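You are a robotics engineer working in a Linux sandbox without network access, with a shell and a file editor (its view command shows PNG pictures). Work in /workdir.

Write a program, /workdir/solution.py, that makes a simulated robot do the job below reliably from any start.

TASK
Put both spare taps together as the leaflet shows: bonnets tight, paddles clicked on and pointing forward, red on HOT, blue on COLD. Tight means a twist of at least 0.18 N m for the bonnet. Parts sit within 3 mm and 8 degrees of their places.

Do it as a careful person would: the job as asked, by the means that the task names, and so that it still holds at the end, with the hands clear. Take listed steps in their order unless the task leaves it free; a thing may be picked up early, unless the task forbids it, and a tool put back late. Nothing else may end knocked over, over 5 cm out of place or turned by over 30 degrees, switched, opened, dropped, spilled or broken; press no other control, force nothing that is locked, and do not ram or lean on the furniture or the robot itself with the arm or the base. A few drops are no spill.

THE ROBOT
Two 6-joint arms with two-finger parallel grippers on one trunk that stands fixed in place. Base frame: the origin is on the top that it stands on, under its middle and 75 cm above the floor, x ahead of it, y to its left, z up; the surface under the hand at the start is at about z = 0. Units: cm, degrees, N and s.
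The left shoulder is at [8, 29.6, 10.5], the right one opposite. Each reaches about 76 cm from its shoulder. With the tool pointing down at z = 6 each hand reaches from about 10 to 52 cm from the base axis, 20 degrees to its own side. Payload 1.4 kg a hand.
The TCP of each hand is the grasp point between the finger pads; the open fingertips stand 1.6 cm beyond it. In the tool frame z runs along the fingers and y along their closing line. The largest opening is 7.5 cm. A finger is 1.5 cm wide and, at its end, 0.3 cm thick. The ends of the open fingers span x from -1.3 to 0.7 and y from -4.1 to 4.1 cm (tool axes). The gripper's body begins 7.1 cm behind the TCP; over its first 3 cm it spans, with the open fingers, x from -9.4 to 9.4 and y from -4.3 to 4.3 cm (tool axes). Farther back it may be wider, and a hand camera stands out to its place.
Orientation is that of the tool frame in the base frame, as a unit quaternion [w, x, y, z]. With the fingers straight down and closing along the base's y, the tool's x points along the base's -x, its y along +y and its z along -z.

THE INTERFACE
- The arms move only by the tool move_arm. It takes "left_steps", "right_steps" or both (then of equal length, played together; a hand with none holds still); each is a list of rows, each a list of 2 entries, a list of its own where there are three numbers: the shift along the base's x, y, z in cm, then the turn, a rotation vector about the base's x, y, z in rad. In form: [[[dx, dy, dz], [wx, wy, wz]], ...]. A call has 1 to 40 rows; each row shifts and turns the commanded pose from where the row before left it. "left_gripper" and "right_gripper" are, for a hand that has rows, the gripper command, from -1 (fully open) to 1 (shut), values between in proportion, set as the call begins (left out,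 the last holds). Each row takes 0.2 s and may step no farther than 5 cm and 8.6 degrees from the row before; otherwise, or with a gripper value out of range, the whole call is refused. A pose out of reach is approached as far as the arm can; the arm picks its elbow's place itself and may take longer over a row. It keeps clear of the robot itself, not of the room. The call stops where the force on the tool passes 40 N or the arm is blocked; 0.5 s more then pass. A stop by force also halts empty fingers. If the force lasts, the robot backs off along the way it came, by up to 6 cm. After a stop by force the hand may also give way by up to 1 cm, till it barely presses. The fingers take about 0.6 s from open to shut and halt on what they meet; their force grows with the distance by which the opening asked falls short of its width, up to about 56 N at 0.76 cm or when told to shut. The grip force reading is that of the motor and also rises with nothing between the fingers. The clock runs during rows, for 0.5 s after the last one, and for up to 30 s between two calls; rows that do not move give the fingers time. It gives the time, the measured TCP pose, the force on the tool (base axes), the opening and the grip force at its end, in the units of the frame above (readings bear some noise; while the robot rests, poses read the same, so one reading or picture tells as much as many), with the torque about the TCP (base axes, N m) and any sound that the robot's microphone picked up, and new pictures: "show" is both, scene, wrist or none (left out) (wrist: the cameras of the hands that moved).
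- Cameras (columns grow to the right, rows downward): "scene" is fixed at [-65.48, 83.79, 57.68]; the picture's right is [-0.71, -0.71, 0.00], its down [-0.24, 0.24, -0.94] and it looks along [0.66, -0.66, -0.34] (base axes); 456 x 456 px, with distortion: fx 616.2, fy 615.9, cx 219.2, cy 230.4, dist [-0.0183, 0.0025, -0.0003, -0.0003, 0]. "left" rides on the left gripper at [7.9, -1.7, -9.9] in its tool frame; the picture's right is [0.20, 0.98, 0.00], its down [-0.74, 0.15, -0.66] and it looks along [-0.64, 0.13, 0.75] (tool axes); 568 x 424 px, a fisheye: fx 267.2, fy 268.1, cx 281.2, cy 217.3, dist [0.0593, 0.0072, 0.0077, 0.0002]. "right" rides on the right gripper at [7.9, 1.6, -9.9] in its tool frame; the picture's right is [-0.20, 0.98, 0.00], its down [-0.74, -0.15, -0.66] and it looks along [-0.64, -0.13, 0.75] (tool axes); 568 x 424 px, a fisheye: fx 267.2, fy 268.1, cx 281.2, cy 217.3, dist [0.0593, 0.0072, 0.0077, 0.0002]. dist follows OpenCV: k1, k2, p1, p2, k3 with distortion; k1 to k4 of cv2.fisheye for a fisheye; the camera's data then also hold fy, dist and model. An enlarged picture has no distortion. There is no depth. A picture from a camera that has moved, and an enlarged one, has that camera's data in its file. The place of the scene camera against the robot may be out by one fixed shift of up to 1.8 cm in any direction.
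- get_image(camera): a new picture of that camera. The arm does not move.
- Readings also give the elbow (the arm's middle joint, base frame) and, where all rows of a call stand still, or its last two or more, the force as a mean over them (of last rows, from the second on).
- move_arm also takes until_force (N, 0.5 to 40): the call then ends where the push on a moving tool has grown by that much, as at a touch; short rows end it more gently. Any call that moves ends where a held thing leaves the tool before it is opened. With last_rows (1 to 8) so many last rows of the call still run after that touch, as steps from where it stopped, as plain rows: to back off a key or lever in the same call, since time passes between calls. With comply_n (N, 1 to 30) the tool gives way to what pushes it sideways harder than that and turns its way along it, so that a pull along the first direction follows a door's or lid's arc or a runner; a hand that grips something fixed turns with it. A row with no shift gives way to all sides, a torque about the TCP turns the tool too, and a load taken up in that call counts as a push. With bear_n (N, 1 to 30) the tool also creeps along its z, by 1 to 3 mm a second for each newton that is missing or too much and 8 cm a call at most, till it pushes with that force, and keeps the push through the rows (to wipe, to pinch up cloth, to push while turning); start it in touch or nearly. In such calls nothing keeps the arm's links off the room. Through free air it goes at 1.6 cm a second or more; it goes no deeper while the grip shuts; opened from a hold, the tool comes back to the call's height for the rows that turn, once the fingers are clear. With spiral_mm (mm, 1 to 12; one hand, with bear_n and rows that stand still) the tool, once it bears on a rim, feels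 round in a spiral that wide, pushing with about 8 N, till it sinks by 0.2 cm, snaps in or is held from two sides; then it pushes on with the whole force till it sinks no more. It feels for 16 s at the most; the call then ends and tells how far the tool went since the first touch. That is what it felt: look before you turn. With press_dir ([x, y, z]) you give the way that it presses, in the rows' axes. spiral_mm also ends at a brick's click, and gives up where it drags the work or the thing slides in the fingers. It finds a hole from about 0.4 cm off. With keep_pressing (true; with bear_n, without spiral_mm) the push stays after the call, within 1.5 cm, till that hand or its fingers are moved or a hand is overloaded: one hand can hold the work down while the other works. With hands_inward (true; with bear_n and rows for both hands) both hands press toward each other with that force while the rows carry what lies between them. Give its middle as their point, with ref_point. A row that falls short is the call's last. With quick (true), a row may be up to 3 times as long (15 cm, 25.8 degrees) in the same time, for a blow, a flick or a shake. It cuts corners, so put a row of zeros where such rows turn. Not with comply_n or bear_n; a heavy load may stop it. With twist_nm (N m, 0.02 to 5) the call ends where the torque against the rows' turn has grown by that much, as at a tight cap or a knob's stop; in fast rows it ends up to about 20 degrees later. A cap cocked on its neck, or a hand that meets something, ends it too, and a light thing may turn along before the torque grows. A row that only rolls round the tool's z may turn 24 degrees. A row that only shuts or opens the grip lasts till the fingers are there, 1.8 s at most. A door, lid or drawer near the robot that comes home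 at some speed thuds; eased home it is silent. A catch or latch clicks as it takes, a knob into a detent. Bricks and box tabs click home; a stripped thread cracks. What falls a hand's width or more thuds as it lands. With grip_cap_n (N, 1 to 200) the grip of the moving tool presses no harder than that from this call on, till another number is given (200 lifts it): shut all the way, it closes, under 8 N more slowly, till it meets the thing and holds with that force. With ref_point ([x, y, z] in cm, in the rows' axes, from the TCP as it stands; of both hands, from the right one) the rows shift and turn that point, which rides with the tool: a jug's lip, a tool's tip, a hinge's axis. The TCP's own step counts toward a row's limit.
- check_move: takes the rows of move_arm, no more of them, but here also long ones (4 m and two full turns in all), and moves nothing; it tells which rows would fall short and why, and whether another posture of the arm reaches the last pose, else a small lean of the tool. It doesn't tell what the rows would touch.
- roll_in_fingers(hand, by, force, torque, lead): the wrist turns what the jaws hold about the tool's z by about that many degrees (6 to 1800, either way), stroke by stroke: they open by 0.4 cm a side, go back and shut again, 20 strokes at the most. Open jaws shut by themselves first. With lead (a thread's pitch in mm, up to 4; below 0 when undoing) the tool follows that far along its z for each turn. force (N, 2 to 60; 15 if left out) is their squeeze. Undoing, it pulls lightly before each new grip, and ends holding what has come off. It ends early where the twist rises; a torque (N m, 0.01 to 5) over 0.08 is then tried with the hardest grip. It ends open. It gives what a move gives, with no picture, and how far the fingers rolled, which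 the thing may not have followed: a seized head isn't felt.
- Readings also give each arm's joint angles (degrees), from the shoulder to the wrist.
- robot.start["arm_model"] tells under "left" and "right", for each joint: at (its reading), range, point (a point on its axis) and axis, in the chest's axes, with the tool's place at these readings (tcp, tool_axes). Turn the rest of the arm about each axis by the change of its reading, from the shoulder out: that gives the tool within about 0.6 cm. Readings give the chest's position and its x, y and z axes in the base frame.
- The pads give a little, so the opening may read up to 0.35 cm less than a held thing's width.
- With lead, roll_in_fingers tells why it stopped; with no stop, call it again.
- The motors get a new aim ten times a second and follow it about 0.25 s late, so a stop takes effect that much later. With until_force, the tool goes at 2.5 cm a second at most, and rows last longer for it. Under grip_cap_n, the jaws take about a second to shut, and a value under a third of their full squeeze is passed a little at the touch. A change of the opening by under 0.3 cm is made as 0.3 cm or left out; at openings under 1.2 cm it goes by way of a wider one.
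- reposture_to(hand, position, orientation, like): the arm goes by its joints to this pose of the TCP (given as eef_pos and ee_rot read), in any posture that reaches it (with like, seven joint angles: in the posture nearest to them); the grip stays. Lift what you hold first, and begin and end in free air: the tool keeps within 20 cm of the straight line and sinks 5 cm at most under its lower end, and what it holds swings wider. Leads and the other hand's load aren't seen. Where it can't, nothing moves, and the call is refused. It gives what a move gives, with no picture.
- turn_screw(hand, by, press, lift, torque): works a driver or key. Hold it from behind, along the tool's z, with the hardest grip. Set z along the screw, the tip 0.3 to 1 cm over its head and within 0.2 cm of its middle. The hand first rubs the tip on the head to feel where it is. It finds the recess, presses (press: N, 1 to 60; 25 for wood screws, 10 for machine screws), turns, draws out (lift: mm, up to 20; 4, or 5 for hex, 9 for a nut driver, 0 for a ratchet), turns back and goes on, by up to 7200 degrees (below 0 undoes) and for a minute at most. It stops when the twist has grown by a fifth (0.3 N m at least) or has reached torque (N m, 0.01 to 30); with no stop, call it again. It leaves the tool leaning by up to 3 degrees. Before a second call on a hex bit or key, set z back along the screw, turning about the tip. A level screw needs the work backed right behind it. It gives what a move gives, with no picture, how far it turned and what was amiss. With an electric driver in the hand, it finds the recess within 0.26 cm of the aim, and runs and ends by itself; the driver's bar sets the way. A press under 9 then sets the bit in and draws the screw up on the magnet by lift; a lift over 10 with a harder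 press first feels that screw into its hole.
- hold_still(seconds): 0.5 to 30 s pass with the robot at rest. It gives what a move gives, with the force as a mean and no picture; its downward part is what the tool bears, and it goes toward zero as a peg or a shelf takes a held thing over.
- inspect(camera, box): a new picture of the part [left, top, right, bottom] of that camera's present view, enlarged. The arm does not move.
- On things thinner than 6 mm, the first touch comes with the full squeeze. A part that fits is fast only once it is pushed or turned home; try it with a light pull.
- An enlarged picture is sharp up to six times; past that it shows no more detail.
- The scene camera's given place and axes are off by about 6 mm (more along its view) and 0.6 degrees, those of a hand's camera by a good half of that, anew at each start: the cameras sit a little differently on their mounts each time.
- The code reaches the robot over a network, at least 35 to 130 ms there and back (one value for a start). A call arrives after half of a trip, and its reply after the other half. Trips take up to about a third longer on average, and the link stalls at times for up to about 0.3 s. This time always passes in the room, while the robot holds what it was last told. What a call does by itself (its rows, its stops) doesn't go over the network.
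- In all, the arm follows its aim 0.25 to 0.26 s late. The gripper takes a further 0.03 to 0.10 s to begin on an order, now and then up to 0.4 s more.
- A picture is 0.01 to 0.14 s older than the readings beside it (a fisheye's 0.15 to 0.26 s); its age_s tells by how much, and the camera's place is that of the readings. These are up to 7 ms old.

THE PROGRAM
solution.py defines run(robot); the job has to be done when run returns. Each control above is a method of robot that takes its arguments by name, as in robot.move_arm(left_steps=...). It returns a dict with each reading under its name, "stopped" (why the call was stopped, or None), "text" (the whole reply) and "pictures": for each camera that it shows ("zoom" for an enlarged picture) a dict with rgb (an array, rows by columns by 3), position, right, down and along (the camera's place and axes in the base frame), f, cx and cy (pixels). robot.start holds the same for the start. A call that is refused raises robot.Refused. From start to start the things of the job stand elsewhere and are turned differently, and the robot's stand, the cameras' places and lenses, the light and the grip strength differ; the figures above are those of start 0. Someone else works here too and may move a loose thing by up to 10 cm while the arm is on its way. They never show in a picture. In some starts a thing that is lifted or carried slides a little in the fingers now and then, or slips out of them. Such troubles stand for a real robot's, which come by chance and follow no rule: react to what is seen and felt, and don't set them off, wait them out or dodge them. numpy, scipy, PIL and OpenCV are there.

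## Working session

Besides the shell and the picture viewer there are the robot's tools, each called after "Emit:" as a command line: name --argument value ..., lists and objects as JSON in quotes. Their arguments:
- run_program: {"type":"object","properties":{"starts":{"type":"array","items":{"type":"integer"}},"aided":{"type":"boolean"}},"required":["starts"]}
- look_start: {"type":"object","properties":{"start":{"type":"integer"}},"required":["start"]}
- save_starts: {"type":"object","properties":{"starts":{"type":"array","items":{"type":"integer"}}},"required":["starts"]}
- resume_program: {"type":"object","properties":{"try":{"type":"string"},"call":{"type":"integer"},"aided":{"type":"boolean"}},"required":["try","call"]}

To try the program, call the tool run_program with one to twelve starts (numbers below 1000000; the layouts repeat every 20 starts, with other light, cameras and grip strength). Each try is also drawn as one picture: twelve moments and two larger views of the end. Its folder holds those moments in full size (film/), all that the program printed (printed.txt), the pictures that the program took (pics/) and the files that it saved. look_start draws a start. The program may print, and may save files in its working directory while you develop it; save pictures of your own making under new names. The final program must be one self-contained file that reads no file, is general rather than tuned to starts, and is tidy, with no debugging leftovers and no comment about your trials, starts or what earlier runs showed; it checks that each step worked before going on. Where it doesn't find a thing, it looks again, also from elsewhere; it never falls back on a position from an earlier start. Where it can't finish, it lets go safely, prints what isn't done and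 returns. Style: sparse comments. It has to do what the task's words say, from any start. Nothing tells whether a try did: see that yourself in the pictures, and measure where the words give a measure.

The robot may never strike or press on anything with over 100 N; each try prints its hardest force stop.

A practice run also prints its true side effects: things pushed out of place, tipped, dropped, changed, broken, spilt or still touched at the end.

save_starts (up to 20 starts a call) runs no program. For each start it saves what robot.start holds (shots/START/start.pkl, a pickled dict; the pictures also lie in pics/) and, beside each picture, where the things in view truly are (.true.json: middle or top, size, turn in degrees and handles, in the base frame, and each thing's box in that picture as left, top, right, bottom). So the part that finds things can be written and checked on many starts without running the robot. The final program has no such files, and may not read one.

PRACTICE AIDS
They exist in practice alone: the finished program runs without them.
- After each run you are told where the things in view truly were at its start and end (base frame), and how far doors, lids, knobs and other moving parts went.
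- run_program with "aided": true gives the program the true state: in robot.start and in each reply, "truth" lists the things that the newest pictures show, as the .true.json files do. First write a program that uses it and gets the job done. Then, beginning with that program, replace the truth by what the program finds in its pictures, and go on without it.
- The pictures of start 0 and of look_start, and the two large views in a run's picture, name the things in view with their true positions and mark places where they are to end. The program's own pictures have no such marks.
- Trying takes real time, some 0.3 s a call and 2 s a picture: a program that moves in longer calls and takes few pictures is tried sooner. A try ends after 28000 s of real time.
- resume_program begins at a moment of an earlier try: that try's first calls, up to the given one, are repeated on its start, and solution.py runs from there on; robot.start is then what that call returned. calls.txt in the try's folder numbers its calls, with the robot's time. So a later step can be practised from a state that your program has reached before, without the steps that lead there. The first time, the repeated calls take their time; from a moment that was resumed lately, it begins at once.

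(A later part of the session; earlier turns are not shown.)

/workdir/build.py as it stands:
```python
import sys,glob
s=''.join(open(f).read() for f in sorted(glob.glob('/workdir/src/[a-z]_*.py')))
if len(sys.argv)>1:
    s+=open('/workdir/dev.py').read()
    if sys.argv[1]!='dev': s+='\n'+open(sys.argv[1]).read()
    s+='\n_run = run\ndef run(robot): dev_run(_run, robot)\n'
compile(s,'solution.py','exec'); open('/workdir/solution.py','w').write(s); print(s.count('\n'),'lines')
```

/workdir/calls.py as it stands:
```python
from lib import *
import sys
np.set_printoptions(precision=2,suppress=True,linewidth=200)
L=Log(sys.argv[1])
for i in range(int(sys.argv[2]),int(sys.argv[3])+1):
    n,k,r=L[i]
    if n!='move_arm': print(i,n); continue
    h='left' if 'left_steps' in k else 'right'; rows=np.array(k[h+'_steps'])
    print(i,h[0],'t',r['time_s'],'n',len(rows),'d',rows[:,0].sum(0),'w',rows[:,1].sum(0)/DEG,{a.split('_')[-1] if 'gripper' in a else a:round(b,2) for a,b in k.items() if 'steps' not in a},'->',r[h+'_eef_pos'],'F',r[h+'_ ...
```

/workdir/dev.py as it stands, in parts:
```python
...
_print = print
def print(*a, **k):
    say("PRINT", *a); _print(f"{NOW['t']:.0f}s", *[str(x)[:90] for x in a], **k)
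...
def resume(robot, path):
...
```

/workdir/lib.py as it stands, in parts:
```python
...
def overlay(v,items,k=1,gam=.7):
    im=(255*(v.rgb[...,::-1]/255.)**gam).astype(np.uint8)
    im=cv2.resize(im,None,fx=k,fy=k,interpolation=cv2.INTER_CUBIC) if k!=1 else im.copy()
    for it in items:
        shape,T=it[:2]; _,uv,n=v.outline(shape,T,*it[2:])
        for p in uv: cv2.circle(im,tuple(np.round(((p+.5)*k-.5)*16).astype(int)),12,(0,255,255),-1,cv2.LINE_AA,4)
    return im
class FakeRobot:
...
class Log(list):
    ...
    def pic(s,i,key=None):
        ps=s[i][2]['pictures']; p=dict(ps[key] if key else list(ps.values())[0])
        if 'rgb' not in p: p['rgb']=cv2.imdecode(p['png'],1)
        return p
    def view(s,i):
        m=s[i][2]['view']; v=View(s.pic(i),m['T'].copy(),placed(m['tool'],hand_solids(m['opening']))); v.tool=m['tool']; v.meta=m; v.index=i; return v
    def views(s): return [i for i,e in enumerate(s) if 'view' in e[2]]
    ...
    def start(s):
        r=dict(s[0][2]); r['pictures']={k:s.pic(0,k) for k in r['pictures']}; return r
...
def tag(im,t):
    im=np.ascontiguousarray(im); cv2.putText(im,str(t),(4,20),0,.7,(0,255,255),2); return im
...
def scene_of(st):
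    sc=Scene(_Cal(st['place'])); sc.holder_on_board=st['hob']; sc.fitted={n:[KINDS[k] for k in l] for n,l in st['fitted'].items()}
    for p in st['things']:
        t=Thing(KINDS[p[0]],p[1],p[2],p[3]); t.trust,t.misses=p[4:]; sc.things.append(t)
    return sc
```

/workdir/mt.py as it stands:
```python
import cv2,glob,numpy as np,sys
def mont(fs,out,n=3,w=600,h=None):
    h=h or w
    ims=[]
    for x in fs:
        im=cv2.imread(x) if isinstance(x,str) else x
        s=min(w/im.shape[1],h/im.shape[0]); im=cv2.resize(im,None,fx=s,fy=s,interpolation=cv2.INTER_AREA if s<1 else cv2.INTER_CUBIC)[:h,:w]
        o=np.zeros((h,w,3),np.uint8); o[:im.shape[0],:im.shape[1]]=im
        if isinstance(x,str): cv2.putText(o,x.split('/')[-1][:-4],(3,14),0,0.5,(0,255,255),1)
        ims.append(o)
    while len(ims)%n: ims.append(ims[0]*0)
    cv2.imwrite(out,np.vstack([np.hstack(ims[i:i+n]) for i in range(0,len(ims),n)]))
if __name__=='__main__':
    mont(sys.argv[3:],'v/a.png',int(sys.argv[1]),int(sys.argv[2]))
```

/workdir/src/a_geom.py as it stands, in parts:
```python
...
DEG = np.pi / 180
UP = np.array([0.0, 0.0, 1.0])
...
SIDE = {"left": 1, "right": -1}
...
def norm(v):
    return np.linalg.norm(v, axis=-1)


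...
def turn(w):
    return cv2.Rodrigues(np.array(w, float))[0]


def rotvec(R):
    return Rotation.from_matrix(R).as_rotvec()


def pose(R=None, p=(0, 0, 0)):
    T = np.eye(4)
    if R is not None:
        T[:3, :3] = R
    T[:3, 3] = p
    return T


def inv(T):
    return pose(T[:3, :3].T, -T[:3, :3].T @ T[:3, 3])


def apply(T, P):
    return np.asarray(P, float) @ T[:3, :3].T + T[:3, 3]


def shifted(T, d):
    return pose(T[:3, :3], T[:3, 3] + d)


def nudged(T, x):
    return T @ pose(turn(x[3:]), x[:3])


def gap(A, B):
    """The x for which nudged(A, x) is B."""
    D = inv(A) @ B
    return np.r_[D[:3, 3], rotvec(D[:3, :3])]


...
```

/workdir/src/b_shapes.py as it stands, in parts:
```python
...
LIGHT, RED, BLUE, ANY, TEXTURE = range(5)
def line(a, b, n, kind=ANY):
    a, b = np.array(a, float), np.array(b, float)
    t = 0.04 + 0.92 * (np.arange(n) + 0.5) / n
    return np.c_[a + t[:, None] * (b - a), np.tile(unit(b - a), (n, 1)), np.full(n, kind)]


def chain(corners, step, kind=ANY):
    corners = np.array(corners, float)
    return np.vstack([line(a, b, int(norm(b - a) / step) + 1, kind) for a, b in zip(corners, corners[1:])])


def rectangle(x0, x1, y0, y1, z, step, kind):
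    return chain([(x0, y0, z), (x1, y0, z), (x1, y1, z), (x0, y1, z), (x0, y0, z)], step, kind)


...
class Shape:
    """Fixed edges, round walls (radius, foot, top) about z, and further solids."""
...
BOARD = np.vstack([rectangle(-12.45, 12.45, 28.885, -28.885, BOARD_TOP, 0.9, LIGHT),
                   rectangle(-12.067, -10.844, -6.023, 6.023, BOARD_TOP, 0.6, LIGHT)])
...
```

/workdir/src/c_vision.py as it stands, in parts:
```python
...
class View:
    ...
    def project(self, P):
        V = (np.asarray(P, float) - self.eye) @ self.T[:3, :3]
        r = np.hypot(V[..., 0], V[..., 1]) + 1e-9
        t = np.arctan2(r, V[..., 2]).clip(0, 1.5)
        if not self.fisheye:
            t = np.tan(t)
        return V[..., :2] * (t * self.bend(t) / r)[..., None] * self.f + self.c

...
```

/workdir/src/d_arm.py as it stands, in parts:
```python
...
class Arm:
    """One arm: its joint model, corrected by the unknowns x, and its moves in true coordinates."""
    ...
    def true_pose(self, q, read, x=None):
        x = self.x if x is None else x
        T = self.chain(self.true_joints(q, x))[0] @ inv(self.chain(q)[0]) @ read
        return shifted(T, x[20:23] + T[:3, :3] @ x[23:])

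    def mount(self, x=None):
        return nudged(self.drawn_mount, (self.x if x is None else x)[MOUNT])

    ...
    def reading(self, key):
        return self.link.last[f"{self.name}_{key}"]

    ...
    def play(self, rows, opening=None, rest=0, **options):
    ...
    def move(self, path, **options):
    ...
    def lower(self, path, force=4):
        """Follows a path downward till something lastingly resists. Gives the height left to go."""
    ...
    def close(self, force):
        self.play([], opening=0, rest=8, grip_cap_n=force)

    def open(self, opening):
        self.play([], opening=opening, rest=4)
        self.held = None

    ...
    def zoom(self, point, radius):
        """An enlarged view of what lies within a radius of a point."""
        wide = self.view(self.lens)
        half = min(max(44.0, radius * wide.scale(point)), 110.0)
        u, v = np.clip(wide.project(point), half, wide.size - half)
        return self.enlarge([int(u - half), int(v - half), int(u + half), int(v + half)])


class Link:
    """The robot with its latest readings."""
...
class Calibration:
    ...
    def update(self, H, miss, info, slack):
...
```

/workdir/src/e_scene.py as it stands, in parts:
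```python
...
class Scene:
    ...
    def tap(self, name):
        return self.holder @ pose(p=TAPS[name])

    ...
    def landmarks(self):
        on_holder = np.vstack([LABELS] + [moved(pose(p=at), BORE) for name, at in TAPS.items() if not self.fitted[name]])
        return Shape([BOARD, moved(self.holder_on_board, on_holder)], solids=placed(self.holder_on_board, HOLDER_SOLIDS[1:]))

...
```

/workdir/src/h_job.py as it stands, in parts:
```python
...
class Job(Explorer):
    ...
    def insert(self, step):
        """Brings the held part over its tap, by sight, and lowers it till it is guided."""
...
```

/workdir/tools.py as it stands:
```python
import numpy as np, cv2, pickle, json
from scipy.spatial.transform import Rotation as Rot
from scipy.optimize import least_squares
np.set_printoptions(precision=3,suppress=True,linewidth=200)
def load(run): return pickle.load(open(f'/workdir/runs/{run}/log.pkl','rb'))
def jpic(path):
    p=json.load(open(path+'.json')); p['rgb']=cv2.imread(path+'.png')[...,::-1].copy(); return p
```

```bash
cd /workdir; cat > t24.py <<'EOF'
from lib import *
import sys
np.set_printoptions(precision=2,suppress=True,linewidth=200)
L=Log(sys.argv[1]); D={'left':[],'right':[]}
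for i in L.views():
    m=L[i][2]['view']; p=list(L[i][2]['pictures'].values())[0]
    C=pose(np.array([p['right'],p['down'],p['along']]).T,p['position']); M=inv(m['read'])@C
    D[m['arm']].append((i,M[:3,3],L[i-1][0],L[i][0]))
for a,d in D.items():
    P=np.array([x[1] for x in d]); med=np.median(P,0); e=norm(P-med)
    print(a,med,np.percentile(e,[50,90,99,100])*10,[(x[0],x[2][:4],(x[1]-med)*10) for x,y in zip(d,e) if y>.06][:10])
EOF
python3 t24.py 017_start103; rm -f v/a.png; python3 - <<'EOF'
import sys; sys.path.insert(0,'/workdir')
from lib import *
L=Log('017_start103'); ims=[]
for i in (477,488):
    v=L.view(i); sc=scene_of(v.meta['state']); ims.append(tag(overlay(v,[(sc.landmarks(),sc.board)],2)[:640,150:1000],i))
mont(ims,'/workdir/v/a.png',2,800)
EOF
```

```text
left [ 7.9  -1.61 -9.93] [0.38 0.65 0.97 1.03] [(159, 'move', array([-0.57,  0.11, -0.32])), (160, 'get_', array([-0.57,  0.11, -0.32])), (201, 'get_', array([-0.49, -0.16, -0.32])), (219, 'move', array([ 0.25, -0.65,  0.01])), (220, 'get_', array([ 0.25, -0.65,  0.01])), (221, 'insp', array([ 0.35, -0.67,  0.01])), (234, 'move', array([-0.57,  0.48,  0.33])), (235, 'get_', array([-0.57,  0.48,  0.33])), (306, 'get_', array([-0.59, -0.28, -0.08])), (308, 'move', array([-0.51, -0.27, -0.31]))]
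right [ 7.87  1.6  -9.96] [0.45 1.08 1.26 1.3 ] [(37, 'move', array([-0.37,  0.7 , -0.21])), (38, 'get_', array([-0.37,  0.7 , -0.21])), (101, 'move', array([ 0.36, -0.38,  0.51])), (105, 'move', array([ 0.22, -0.59,  0.03])), (163, 'move', array([0.51, 1.12, 0.14])), (164, 'get_', array([0.51, 1.12, 0.14])), (165, 'insp', array([0.51, 1.12, 0.14])), (167, 'move', array([0.07, 1.09, 0.14])), (168, 'get_', array([0.07, 1.09, 0.14])), (170, 'move', array([0.13, 1.04, 0.24]))]
```

View /workdir/v/a.png

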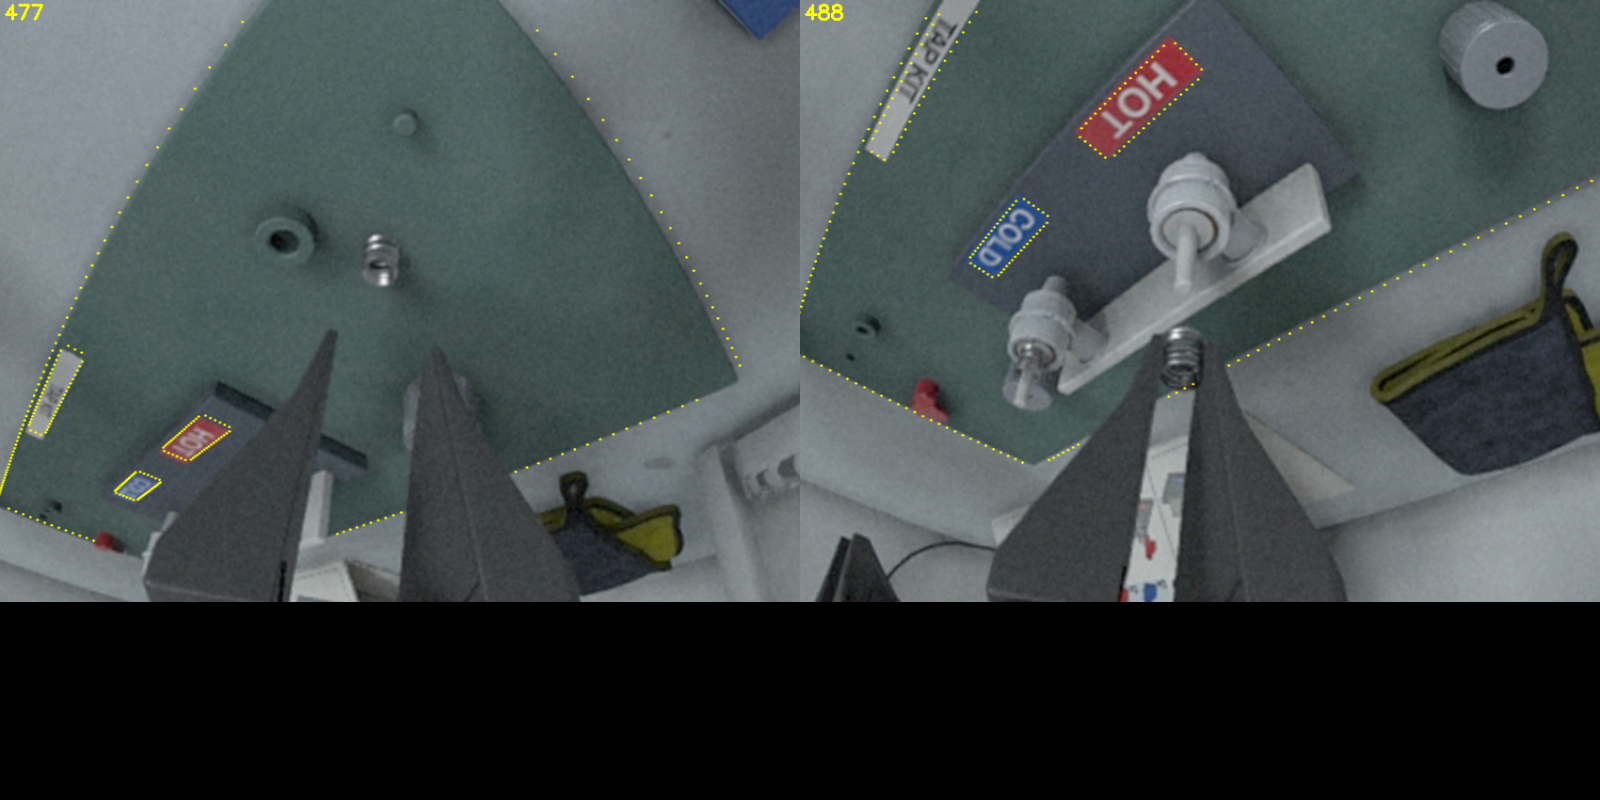

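```bash
cd /workdir; cat exp/e4_.py | cut -c1-200; grep -v "joints allow" runs/011_start24/printed.txt | cut -c1-170 | head -50; python3 calls.py 017_start117 161 162 200;  python3 calls.py 017_start117 175 176; python3 calls.py 017_start117 190 190;  python3 calls.py 017_start117 270 296 | grep -v "inspect\|check"
```

```text
def run(robot):
    x = X.load(robot, "/workdir/runs/010_start24/cupin.pkl"); a = x.arms[1]
    x.pick(a, "valve stem", STEM, (19.3, -14.5), 4.3, 15, 3.5, yaw=-20 * DEG)
    tap = x.aim(a, STEM, "HOT", RIM - 0.4, 45 * DEG, hs=(3, .7, .7, .7))
    x.do(a, "down", a.rows(a.line(shifted(a.pose, -1.4 * UP))), until_force=4)
    x.do(a, "down", a.rows(a.line(shifted(a.pose, -1.0 * UP))), until_force=4)
    a.zoom(apply(tap, (0, 0, 7.8)), 2.2)
    x.do(a, "open", [], opening=3.2, rest=5); a.held = None
    x.do(a, "up", a.rows(a.line(shifted(a.pose, 2.5 * UP)))); a.zoom(apply(tap, (0, 0, 7.8)), 2.2)
    x.save("stemin")
    x.pick(a, "spring", SPRING, (22, -29), 2.15, 8, 3.5, yaw=-20 * DEG)
    tap = x.aim(a, SPRING, "HOT", 10.0, 45 * DEG, blocks=placed(pose(p=(0, 0, 5.6)), STEM.solids), hs=(1.5, .3, .3, .3))
    x.do(a, "down", a.rows(a.line(shifted(a.pose, -2.9 * UP))), until_force=4)
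    a.zoom(apply(tap, (0, 0, 7.8)), 2.2)
    x.do(a, "open", [], opening=3.2, rest=5); a.held = None
    x.do(a, "up", a.rows(a.line(shifted(a.pose, 3.5 * UP)))); a.zoom(apply(tap, (0, 0, 7.8)), 2.2)
    x.save("springin")
    x.pick(a, "bonnet", BONNET, (30, -23), 2.5, 25, 5.0, yaw=10 * DEG)
    tap = x.aim(a, BONNET, "HOT", 10.0, 110 * DEG, blocks=placed(pose(p=(0, 0, 5.6)), STEM.solids), hs=(1.0, -1.6, -1.6, -1.6))
    x.mem["tap"] = tap; x.save("bonnet")
right holder 0.92 [0.511 0.013 0.152] [-0.075  0.005 -0.362] [28.818 -7.616 -0.024]
valve stem 9 [ 19.635 -13.924   0.603] 0.87 in hand [ 0.003  0.676 13.198]
valve stem 3.0 [ 19.486 -13.962   0.692] 0.88 in hand [ 0.118 -0.132  7.218]
valve stem 0 [ 19.429 -13.952   0.697] 0.88 in hand [ 0.063 -0.063  4.119]
grip right t 73.4 [ 19.513 -13.97    4.804] lean [-0.018 -0.065] F [0.2, -0.1, 0.1] M [0.05, -0.01, 0.01] open 0.5 18.7 None
   held [ 0.054 -0.015  4.079] [1.402 0.367] 0.81
right holder 0.89 [ 0.515 -0.236  0.016] [ 0.282 -0.052  0.007] [28.798 -7.622 -0.024]
   aim 3 off [ 0.05  -0.255  9.767] lean [-0.044 -0.232] held [ 0.054 -0.017  4.069] tap [28.696 -2.53   0.097] 0.66 0.91
   aim 0.7 off [-0.024  0.097  7.367] lean [0.061 0.053] held [ 0.059 -0.016  4.061] tap [28.73  -2.606  0.109] 0.81 0.86
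   aim 0.7 off [-0.018  0.076  7.357] lean [0.179 0.128] held [ 0.053 -0.02   4.074] tap [28.749 -2.663  0.156] 0.78 0.87
   aim 0.7 off [-0.015 -0.075  7.489] lean [-0.059  0.036] held [ 0.051 -0.019  4.072] tap [28.709 -2.584  0.121] 0.72 0.85
down right t 89.0 [28.89  -2.444 10.281] lean [-1.345 -0.772] F [-0.5, 0.0, -0.2] M [-0.03, 0.02, -0.01] open 0.5 18.5 None
      part at [28.772 -2.549  6.212]
down right t 90.2 [28.872 -2.543  9.772] lean [-1.23  -0.729] F [-1.0, -0.7, -0.4] M [-0.03, -0.03, -0.01] open 0.5 19.2 stopped in row 1 (right hand): the force on the t
      part at [28.762 -2.645  5.702]
       stopped in row 1 (right hand): the force on the tool changed by as much as was asked; the commanded pose now lies on the row's line, as far along as the tool got
open right t 92.1 [28.879 -2.542  9.781] lean [-1.236 -0.725] F [0.1, -0.6, 0.4] M [0.0, 0.03, 0.0] open 3.2 0.2 None
      part at [28.768 -2.643  5.711]
up right t 93.2 [28.857 -2.579 12.163] lean [-1.139 -0.697] F [-1.7, -0.3, -0.8] M [0.0, -0.03, 0.0] open 3.2 0.1 None
checkpoint stemin time 93.2 calls 39
right holder 0.92 [-0.381 -0.464  0.301] [-0.43   0.14  -0.108] [28.81  -7.623 -0.025]
spring 9 [ 22.039 -28.456   0.287] 0.72 in hand [ 0.13   0.537 11.523]
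spring 3.0 [ 21.85  -28.389   0.424] 0.59 in hand [ 0.209 -0.007  5.257]
spring 0 [ 21.589 -28.307   0.338] 0.61 in hand [-0.027  0.059  2.426]
grip right t 111.5 [ 21.914 -27.627   2.756] lean [0.404 2.733] F [0.6, -0.5, 25.8] M [0.16, 0.16, 0.01] open 1.16 9.2 None
   held [-0.193 -0.416  2.248] [0.307 3.813] -0.09
right holder 0.89 [ 0.915 -0.199  0.075] [ 0.301  0.011 -0.054] [28.802 -7.627 -0.025]
   aim 1.5 off [-0.121 -0.242 11.469] lean [0.266 0.412] held [-0.211 -0.354  2.207] tap [28.667 -2.579  0.093] 0.02 0.86
   aim 0.3 off [-0.251  0.047 10.19 ] lean [-0.008 -0.29 ] held [-0.265 -0.174  2.304] tap [28.666 -2.516  0.106] 0.42 0.86
   aim 0.3 off [-0.222  0.285 10.212] lean [0.966 0.364] held [-0.316 -0.031  2.385] tap [28.806 -2.649  0.108] 0.54 0.84
   aim 0.3 off [-0.039 -0.042 10.167] lean [1.136 1.18 ] held [-0.343 -0.033  2.431] tap [28.838 -2.635  0.135] 0.55 0.86
down right t 127.4 [28.633 -2.952  9.874] lean [-0.965  2.907] F [1.2, 0.5, 0.4] M [-0.02, 0.01, 0.02] open 1.16 9.8 None
      part at [28.859 -2.609  7.453]
open right t 129.3 [28.717 -2.97   9.904] lean [-0.908  3.064] F [-0.7, -0.9, -0.2] M [0.0, 0.0, 0.0] open 3.16 0.1 None
      part at [28.946 -2.621  7.484]
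up right t 130.5 [28.6   -3.099 13.154] lean [-1.089  2.85 ] F [0.3, 0.6, 0.6] M [0.04, -0.02, 0.01] open 3.16 0.0 None
checkpoint springin time 130.5 calls 76
right holder 0.94 [-0.697  0.03  -0.695] [-0.338  0.026 -0.103] [28.765 -7.643 -0.026]
bonnet 9 [ 29.846 -22.721   0.587] 0.87 in hand [ 0.248  0.134 11.607]
bonnet 3.0 [ 29.715 -22.7     0.646] 0.84 in hand [0.22  0.066 5.431]
bonnet 0 [ 29.737 -22.618   0.692] 0.85 in hand [-0.002  0.098  2.299]
grip right t 146.6 [ 29.747 -22.716   3.001] lean [0.041 0.165] F [0.3, 0.0, -0.5] M [0.04, 0.0, 0.0] open 3.28 24.7 None
   held [ 0.02  -0.022  2.283] [0.349 0.615] 0.86
right holder 0.93 [-0.23  -0.45   0.396] [ 0.25   0.225 -0.275] [28.705 -7.648 -0.023]
   aim 1.0 off [-0.056  0.124 11.164] lean [ 0.127 -0.397] held [ 0.017 -0.012  2.281] tap [28.541 -2.642  0.068] 0.66 0.77
   aim -1.6 off [0.009 0.001 8.321] lean [0.189 0.188] held [ 0.017 -0.009  2.285] tap [28.546 -2.676  0.092] 0.68 0.78
checkpoint bonnet time 156.7 calls 101
real 260 cpu 7 calls 105
161 r t 176.3 n 2 d [ 0.03  0.03 -2.07] w [-0.3  -0.07  0.13] {'until_force': 4} -> [27.8, -13.03, 11.09] F [-0.7, -0.4, 0.4] M [0.01, -0.02, 0.01] o 0.49 16.9 row 2 (right hand): the force on the tool changed by as much as was asked; the commanded pose now lies on the row's line, as far along as the tool got 
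162 r t 177.4 n 1 d [ 0.09  0.04 -1.23] w [ 0.02 -0.33  0.12] {'until_force': 4} -> [27.77, -13.04, 11.02] F [-1.2, -0.8, 1.2] M [-0.03, -0.02, -0.03] o 0.49 17.0 row 1 (right hand): the force on the tool changed by as much as was asked; the commanded pose now lies on the row's line, as far along as the tool got 
175 r t 190.4 n 2 d [ 0.02  0.03 -2.02] w [-0.5   0.56 -0.14] {'until_force': 4} -> [27.82, -13.12, 11.14] F [-0.4, 0.3, -0.4] M [0.0, 0.01, 0.01] o 0.49 17.0 row 2 (ri 
176 r t 191.5 n 1 d [ 0.16  0.12 -1.24] w [ 0.15 -0.31 -0.15] {'until_force': 4} -> [27.86, -13.18, 11.07] F [-1.4, -0.7, 2.1] M [0.03, -0.03, -0.02] o 0.49 17.4 row 1 (ri 
190 r t 206.0 n 2 d [ 0.05  0.07 -2.05] w [-0.17  0.25  0.05] {'until_force': 4} -> [27.91, -12.91, 10.01] F [-0.6, 0.4, 1.3] M [0.0, -0.01, -0.01] o 0.49 17.1 row 2 (ri 
270 l t 277.6 n 2 d [-0.34  0.   -1.21] w [ 2.41 -0.35 -0.29] {} -> [27.49, -3.19, 12.01] F [0.2, 0.3, 0.6] M [-0.02, 0.0, -0.05] o 0.49 17.9  
271 l t 278.4 n 1 d [ 0.08 -0.06 -0.14] w [ 0.25 -0.04  0.47] {} -> [27.67, -3.27, 11.75] F [1.0, -1.7, -0.1] M [0.02, 0.03, 0.02] o 0.49 17.8  
272 l t 279.1 n 1 d [-0.1   0.02  0.12] w [-0.1  -0.18  0.07] {} -> [27.53, -3.21, 11.74] F [0.7, -1.8, -0.6] M [0.02, 0.0, 0.0] o 0.49 17.6  
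273 l t 279.9 n 1 d [ 0.04 -0.04  0.13] w [-0.35 -0.23  0.07] {} -> [27.57, -3.29, 12.0] F [0.1, 1.3, -0.9] M [-0.01, 0.0, 0.01] o 0.49 17.0  
274 l t 280.7 n 1 d [ 0.    0.04 -0.13] w [ 0.24 -0.05 -0.1 ] {} -> [27.47, -3.22, 11.84] F [0.6, -1.1, -0.1] M [-0.01, 0.01, -0.03] o 0.49 17.8  
276 l t 282.5 n 1 d [ 0.15 -0.02  0.1 ] w [-0.6   0.06  0.06] {} -> [27.64, -3.3, 11.93] F [1.2, -2.4, 0.2] M [0.02, 0.01, 0.02] o 0.49 17.9  
277 l t 283.3 n 1 d [-0.02  0.06  0.01] w [-0.08  0.33 -0.11] {} -> [27.7, -3.23, 11.9] F [0.9, -1.7, 0.8] M [0.01, 0.01, 0.01] o 0.49 18.1  
278 l t 284.1 n 1 d [-0.08 -0.01  0.04] w [ 0.05 -0.01 -0.27] {} -> [27.58, -3.14, 11.92] F [1.4, -1.7, 0.0] M [0.04, 0.0, -0.02] o 0.49 17.8  
279 l t 284.9 n 1 d [ 0.04 -0.1   0.02] w [-0.12  0.01 -0.19] {} -> [27.59, -3.26, 11.96] F [-0.3, 0.5, -0.2] M [-0.03, 0.02, 0.04] o 0.49 18.3  
281 l t 286.6 n 1 d [ 0.09  0.03 -0.05] w [0.15 0.18 0.05] {} -> [27.64, -3.3, 11.99] F [-1.1, 0.9, -1.5] M [0.01, 0.01, 0.04] o 0.49 17.1  
282 l t 287.4 n 1 d [ 0.04  0.07 -0.08] w [0.15 0.18 0.05] {} -> [27.73, -3.26, 11.97] F [-0.5, -0.3, 1.2] M [-0.03, -0.01, 0.01] o 0.49 17.6  
283 l t 288.2 n 1 d [-0.05  0.03 -0.06] w [ 0.13  0.02 -0.2 ] {} -> [27.73, -3.28, 11.93] F [0.4, 0.8, -0.8] M [0.03, 0.03, 0.03] o 0.49 17.4  
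284 l t 289.0 n 1 d [-0.05  0.05 -0.02] w [-0.12 -0.03  0.06] {} -> [27.68, -3.2, 11.8] F [0.2, -1.4, 1.0] M [0.03, 0.0, 0.03] o 0.49 18.0  
286 l t 290.8 n 1 d [0.07 0.04 0.1 ] w [-0.55 -0.22 -0.02] {} -> [27.78, -3.07, 11.86] F [-1.2, 1.8, 0.2] M [0.02, -0.02, 0.01] o 0.49 17.4  
287 l t 291.7 n 1 d [-0.03 -0.09  0.04] w [0.45 0.01 0.05] {} -> [27.74, -3.23, 11.96] F [0.0, -0.9, 1.1] M [0.01, 0.0, -0.01] o 0.49 17.6  
288 l t 292.5 n 1 d [ 0.01  0.07 -0.06] w [ 0.2  -0.05  0.21] {} -> [27.7, -3.13, 11.82] F [0.8, 0.3, 0.2] M [0.01, -0.01, 0.01] o 0.49 18.1  
289 l t 293.2 n 1 d [ 0.05 -0.03  0.08] w [-0.05 -0.1   0.22] {} -> [27.87, -3.22, 12.04] F [-2.1, 2.8, -0.3] M [-0.01, -0.01, -0.02] o 0.49 17.8  
291 l t 295.1 n 1 d [-0.12  0.1  -0.13] w [ 0.13 -0.09 -0.19] {} -> [27.67, -3.08, 11.74] F [1.4, -1.9, 0.5] M [0.0, 0.02, -0.01] o 0.49 18.1  
292 l t 295.9 n 1 d [ 0.08 -0.04  0.17] w [-0.37 -0.2   0.07] {} -> [27.76, -3.08, 11.87] F [0.6, -1.1, 0.1] M [-0.01, -0.01, -0.01] o 0.49 17.8  
293 l t 296.7 n 1 d [-0.01 -0.04  0.04] w [-0.19 -0.06 -0.1 ] {} -> [27.72, -3.21, 11.99] F [1.2, -2.2, 0.6] M [0.02, 0.0, -0.03] o 0.49 17.7  
294 l t 297.4 n 1 d [ 0.03  0.09 -0.08] w [0.07 0.16 0.05] {} -> [27.72, -3.06, 11.81] F [1.0, -0.9, -0.1] M [0.02, -0.02, -0.01] o 0.49 17.6  
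295 l t 298.9 n 2 d [ 0.02 -0.06 -1.97] w [0.02 0.11 0.06] {'until_force': 4} -> [27.77, -3.1, 11.15] F [-1.3, 1.5, -0.9] M [-0.02, 0.0, -0.01] o 0.49 17.7 row 2 (le 
296 l t 300.1 n 1 d [-0.03 -0.02 -1.31] w [ 0.37  0.4  -0.04] {'until_force': 4} -> [27.76, -3.09, 11.06] F [-0.4, 1.4, 0.4] M [-0.01, -0.02, 0.02] o 0.49 17.9 row 1 (le 
```

```bash
cd /workdir; cat > t25.py <<'EOF'
from lib import *
import sys
np.set_printoptions(precision=2,suppress=True,linewidth=200)
res={k:[] for k in ('eef','cam','fk','cmd','avg')}; rows=[]
for run in sys.argv[1:]:
    L=Log(run); lk=Link(FakeRobot(L.start())); arms={h:Arm(lk,h) for h in SIDE}
    M={}
    for h in SIDE:
        Ms=[]
        for i in L.views():
            m=L[i][2]['view']; p=list(L[i][2]['pictures'].values())[0]
            if m['arm']==h: Ms.append(gap(arms[h].drawn_mount,inv(m['read'])@pose(turn(rotvec(np.array([p['right'],p['down'],p['along']]).T)),p['position'])))
        M[h]=nudged(arms[h].drawn_mount,np.median(Ms,0)); print(h,'cam-eef sd',np.std(Ms,0)[:3]*10,np.std(Ms,0)[3:]/DEG)
    prev=None; cmd={h:np.zeros(3) for h in SIDE}; 
    for i,(n,k,r) in enumerate(L):
        if n=='move_arm':
            for h in SIDE:
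                if h+'_steps' in k: cmd[h]=cmd[h]+np.array(k[h+'_steps'])[:,0].sum(0)
        m=r.get('view')
        if not m or 'tap' not in dict(m['drawn']) or not m['held']: continue
        a=arms[m['arm']]; p=list(r['pictures'].values())[0]; tap=dict(m['drawn'])['tap']
        # rim point in the tool's frame, brought to the height 7.12 along the sight line
        eye=m['T'][:3,3]; P=apply(tap,7*UP); P=eye+(P-eye)*(7-eye[2])/(P[2]-eye[2]); inhand=apply(inv(m['tool']),P)
        C=pose(turn(rotvec(np.array([p['right'],p['down'],p['along']]).T)),p['position'])@inv(M[m['arm']])
        def on(T):
            T=a.true_pose(m['q'],T,m['x']); e=apply(T,a.mount(m['x'])[:3,3]); Q=apply(T,inhand); return (e+(Q-e)*(7-e[2])/(Q[2]-e[2]))[:2]
        now=dict(i=i,eef=on(m['read']),cam=on(C),fk=on(a.chain(m['q'])[0]),x=m['x'],z=m['tool'][2,3]); now['avg']=(now['eef']+now['cam'])/2
        if prev and np.allclose(prev['x'],now['x']) and abs(prev['z']-now['z'])<.4:
            for key in ('eef','cam','fk','avg'): res[key].append(now[key]-prev[key])
        prev=now
for k,v in res.items():
    if v: print(k,len(v),np.sqrt(np.mean(np.square(v),0))*10)
EOF
python3 t25.py 017_start103 017_start117
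```

```text
left cam-eef sd [0.25 0.28 0.22] [0.05 0.04 0.04]
right cam-eef sd [0.5  0.25 0.23] [0.05 0.05 0.04]
left cam-eef sd [0.37 0.3  0.22] [0.06 0.05 0.04]
right cam-eef sd [0.55 0.36 0.34] [0.05 0.05 0.05]
eef 29 [0.45 0.56]
cam 29 [0.45 0.68]
fk 29 [0.52 0.62]
avg 29 [0.43 0.61]
```

```bash
cd /workdir; ls runs/017_start117/pics | head -12; ls runs/017_start117/pics | tail -3; ls runs/017_start117/pics/*.png | wc -l; python3 - <<'EOF'
from lib import *
from PIL import Image
L=Log('017_start117'); ii=[i for i,e in enumerate(L) if e[2].get('pictures')]
print(len(ii),ii[:8])
fs=sorted(glob.glob(L.dir+'/pics/*.png'))
print(np.abs(np.array(Image.open(fs[-1]).convert('RGB')).astype(int)-L.pic(ii[-1])['rgb']).max())
EOF
cat > exp/f1.py <<'EOF'
def run(robot):
    job = resume(robot, "/workdir/runs/017_start117/ck125.pkl"); job.link.last.update({k: v for k, v in robot.start.items() if k != "pictures"})
    a = job.arms[0]; tap = job.scene.tap("COLD")
    def show(t, r):
        _print(t, r["time_s"], a.pose[:3, 3], a.reading("contact_force"), a.reading("finger_force"), r["stopped"], [l for l in r["text"].split("\n") if "spiral" in l or "felt" in l or "sank" in l or "sink" in l])
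    def truth():
        a.zoom(apply(tap, 8 * UP), 2.6); _print([(t["centre"], t["tilt"]) for t in job.link.last["truth"] if t["name"] == "valve stem"])
    truth(); start = a.pose
    for force, off in ((15, (0, 0)), (15, (-0.15, 0.05)), (50, (0.15, 0.1)), (50, (0.0, -0.2)), (50, (-0.25, 0))):
        if off != (0, 0):
            a.move(a.line(shifted(start, 0.7 * UP))); a.close(force); a.move(a.line(shifted(start, (*off, 0.7)))); a.lower([shifted(start, (*off, -1.2))]); truth()
        r = a.play([], rest=3, bear_n=8, spiral_mm=4); show("spiral", r)
        if off == (0, 0): _print(r["text"][:700])
        truth()
EOF
python3 build.py exp/f1.py
```

```text
000_left.json
000_left.png
000_right.json
000_right.png
000_scene.json
000_scene.png
002_right.json
002_right.png
003_zoom.json
003_zoom.png
004_zoom.json
004_zoom.png
521_zoom.png
528_zoom.json
528_zoom.png
156
154 [0, 2, 3, 4, 6, 7, 8, 10]
0
1979 lines
```

Emit:
resume_program --try "017_start117" --call 176 --aided true

```text
start 117: the program ran to its end; ended at 278 s after 34 calls; force stops 0; side effects: taps stem cold is still touched; picture: runs/018_start117/film.png
truly, at the start (base frame, cm): seal cup middle [21.0, -0.8, 1.5], turned 170.0 degrees; valve stem middle [17.7, 21.5, 2.2], turned -122.0 degrees; spring middle [32.3, 17.8, 1.2], turned -116.0 degrees; seal cup middle [16.7, 3.5, 1.5], turned -22.0 degrees; valve stem middle [21.0, -17.5, 2.7], turned -18.0 degrees; spring middle [23.5, -22.3, 1.2], turned 83.0 degrees; bonnet middle [30.0, 7.0, 1.8], turned -90.0 degrees; red paddle middle [26.8, -31.0, 1.3], turned -58.0 degrees; bonnet middle [30.1, -21.9, 1.8], turned -111.0 degrees; blue paddle middle [25.5, 18.6, 1.3], turned 12.0 degrees; red hot water paddle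 middle [45.4, 35.1, 20.0], turned to -0.0 degrees (shut 0.0, open 20.0); leaflet middle [56.0, -40.0, 13.3], turned -92.0 degrees; blue cold water paddle middle [45.0, 24.8, 20.0], turned to -0.0 degrees (shut 0.0, open 20.0); drip tray grille middle [48.2, 30.2, 2.8], turned -92.0 degrees; drip tray middle [48.2, 30.2, 1.9], turned -92.0 degrees; tap holder middle [28.5, -8.0, 3.8], turned -90.0 degrees
truly, at the end (base frame, cm): seal cup middle [28.2, -13.1, 5.5], turned 180.0 degrees; valve stem middle [17.7, 21.5, 2.2], turned -122.0 degrees; spring middle [32.3, 17.8, 1.2], turned -116.0 degrees; seal cup middle [28.2, -3.0, 5.7], turned -2.0 degrees; valve stem middle [27.8, -13.4, 8.5], turned -20.0 degrees; spring middle [23.5, -22.3, 1.2], turned 83.0 degrees; bonnet middle [30.0, 7.0, 1.8], turned -90.0 degrees; red paddle middle [26.7, -31.0, 1.3], turned -58.0 degrees; bonnet middle [30.1, -21.9, 1.8], turned -111.0 degrees; blue paddle middle [25.5, 18.6, 1.3], turned 12.0 degrees; tap holder middle [28.4, -8.1, 3.8], turned -90.0 degrees; tap kit board middle [28.5, -8.0, 0.7], turned -90.0 degrees; red hot water paddle middle [45.4, 35.1, 20.0], turned to -0.0 degrees (shut 0.0, open 20.0); blue cold water paddle middle [45.0, 24.8, 20.0], turned to -0.0 degrees (shut 0.0, open 20.0); drip tray grille middle [48.2, 30.2, 2.8], turned -92.0 degrees; drip tray middle [48.2, 30.2, 1.9], turned -92.0 degrees
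truly, parts that move: red hot water paddle turns from 0 (shut) to 20 (open) degrees: -0 at the start, -0 to -0 on the way, -0 at the end; blue cold water paddle turns from 0 (shut) to 20 (open) degrees: -0 at the start, -0 to -0 on the way, -0 at the end
[([17.7, 21.5, 2.2], 0), ([28.1, -13.2, 8.8], 0)]
spiral 197.1 [ 28.09 -13.06   9.66] [0.8, 0.5, 8.1] 16.8 stopped in row 3 (right hand): it sank and bears again, or is held from two sides; the commanded pose is now the measured one ['stopped in row 3 (right hand): it sank and bears again, or is held from two sides; the commanded pose is now the measured one']
time_s: 197.1
left_eef_pos: [27.16, 34.27, 14.82]
left_ee_rot: [0.011, -0.091, 0.995, -0.029]
left_contact_force: [-0.1, -0.7, 0.3]
left_mean force: [-0.02, -0.03, 0.04]
left_wrist_torque: [0.01, 0.02, -0.02]
left_opening: 7.5
left_finger_force: 0.1
left_joint angles: [-13.5, -3.3, 0.0, 102.5, 80.0, 86.5, -3.0]
left_elbow: [6.5, 30.11, 36.9]
right_eef_pos: [27.85, -12.99, 9.89]
right_ee_rot: [-0.022, -0.311, 0.95, 0.006]
right_contact_force: [0.8, 0.5, 8.1]
right_mean force: [0.97, 0.96, 6.61]
right_wrist_torque: [0.07, -0.06, -0.03]
right_opening: 0.49
right_finger_force: 16.8
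right_joint angles: [36.9, 12.9, 0.0, 96.6, 72.7, 88.4, 0.6]
right_elbow: [12.3, -25.3, 36.2]
right joints allow a 
[([17.7, 21.5, 2.2], 0), ([28.2, -13.1, 7.6], 1)]
[([17.7, 21.5, 2.2], 0), ([27.9, -13.4, 8.8], 0)]
spiral 220.7 [ 27.98 -13.27  10.47] [1.4, 1.7, 9.0] 17.6 None []
[([17.7, 21.5, 2.2], 0), ([27.9, -13.4, 8.5], 2)]
[([17.7, 21.5, 2.2], 0), ([28.3, -13.1, 7.7], 0)]
spiral 243.0 [ 28.26 -12.86   9.35] [-1.5, 0.1, 6.5] 51.6 None []
[([17.7, 21.5, 2.2], 0), ([28.2, -13.0, 7.4], 2)]
[([17.7, 21.5, 2.2], 0), ([28.1, -13.2, 8.6], 1)]
spiral 254.1 [ 28.06 -13.14   9.67] [1.1, 0.8, 7.1] 51.0 stopped in row 3 (right hand): it sank and bears again, or is held from two sides; the commanded pose is now the measured one ['stopped in row 3 (right hand): it sank and bears again, or is held from two sides; the commanded pose is now the measured one']
[([17.7, 21.5, 2.2], 0), ([28.2, -13.1, 7.7], 2)]
[([17.7, 21.5, 2.2], 0), ([27.8, -13.4, 8.8], 0)]
spiral 277.9 [ 27.9  -13.26  10.51] [-0.1, -0.3, 6.8] 51.1 None []
[([17.7, 21.5, 2.2], 0), ([27.8, -13.4, 8.5], 2)]
278s real 345 cpu 1 calls 159
```

```bash
cd /workdir; rm -f v/a.png; python3 - <<'EOF'
from lib import *
ims=[]
for run,i,pts in (('017_start103',69,[(-12.5,8,.3),(-12.5,14,.3)]),('017_start117',230,[(-12.5,27,.3),(-4,29,.3)]),('017_start103',47,[(-12.5,-8,.3),(12.5,-8,.3)]),('017_start103',477,[(-12.5,20,.3),(-4,29,.3)])):
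    L=Log(run); v=L.view(i); sc=scene_of(v.meta['state']); print(i,apply(inv(sc.board),v.eye))
    both=Shape([BOARD,rectangle(-12.5,12.5,-28.95,28.95,0,.9,ANY)])
    im=overlay(v,[(both,sc.board)],6); im=np.pad(im,((190,190),(190,190),(0,0)))
    for p in pts:
        x,y=(v.project(apply(sc.board,p)).clip(0,v.size)*6).astype(int); ims.append(tag(im[y:y+380,x:x+380],i))
mont(ims,'v/a.png',4,380)
EOF
```

```text
69 [-13.771   2.02   17.833]
230 [-20.966  29.182  17.007]
47 [-12.202 -14.164  26.19 ]
477 [-11.535  29.103  14.485]
```

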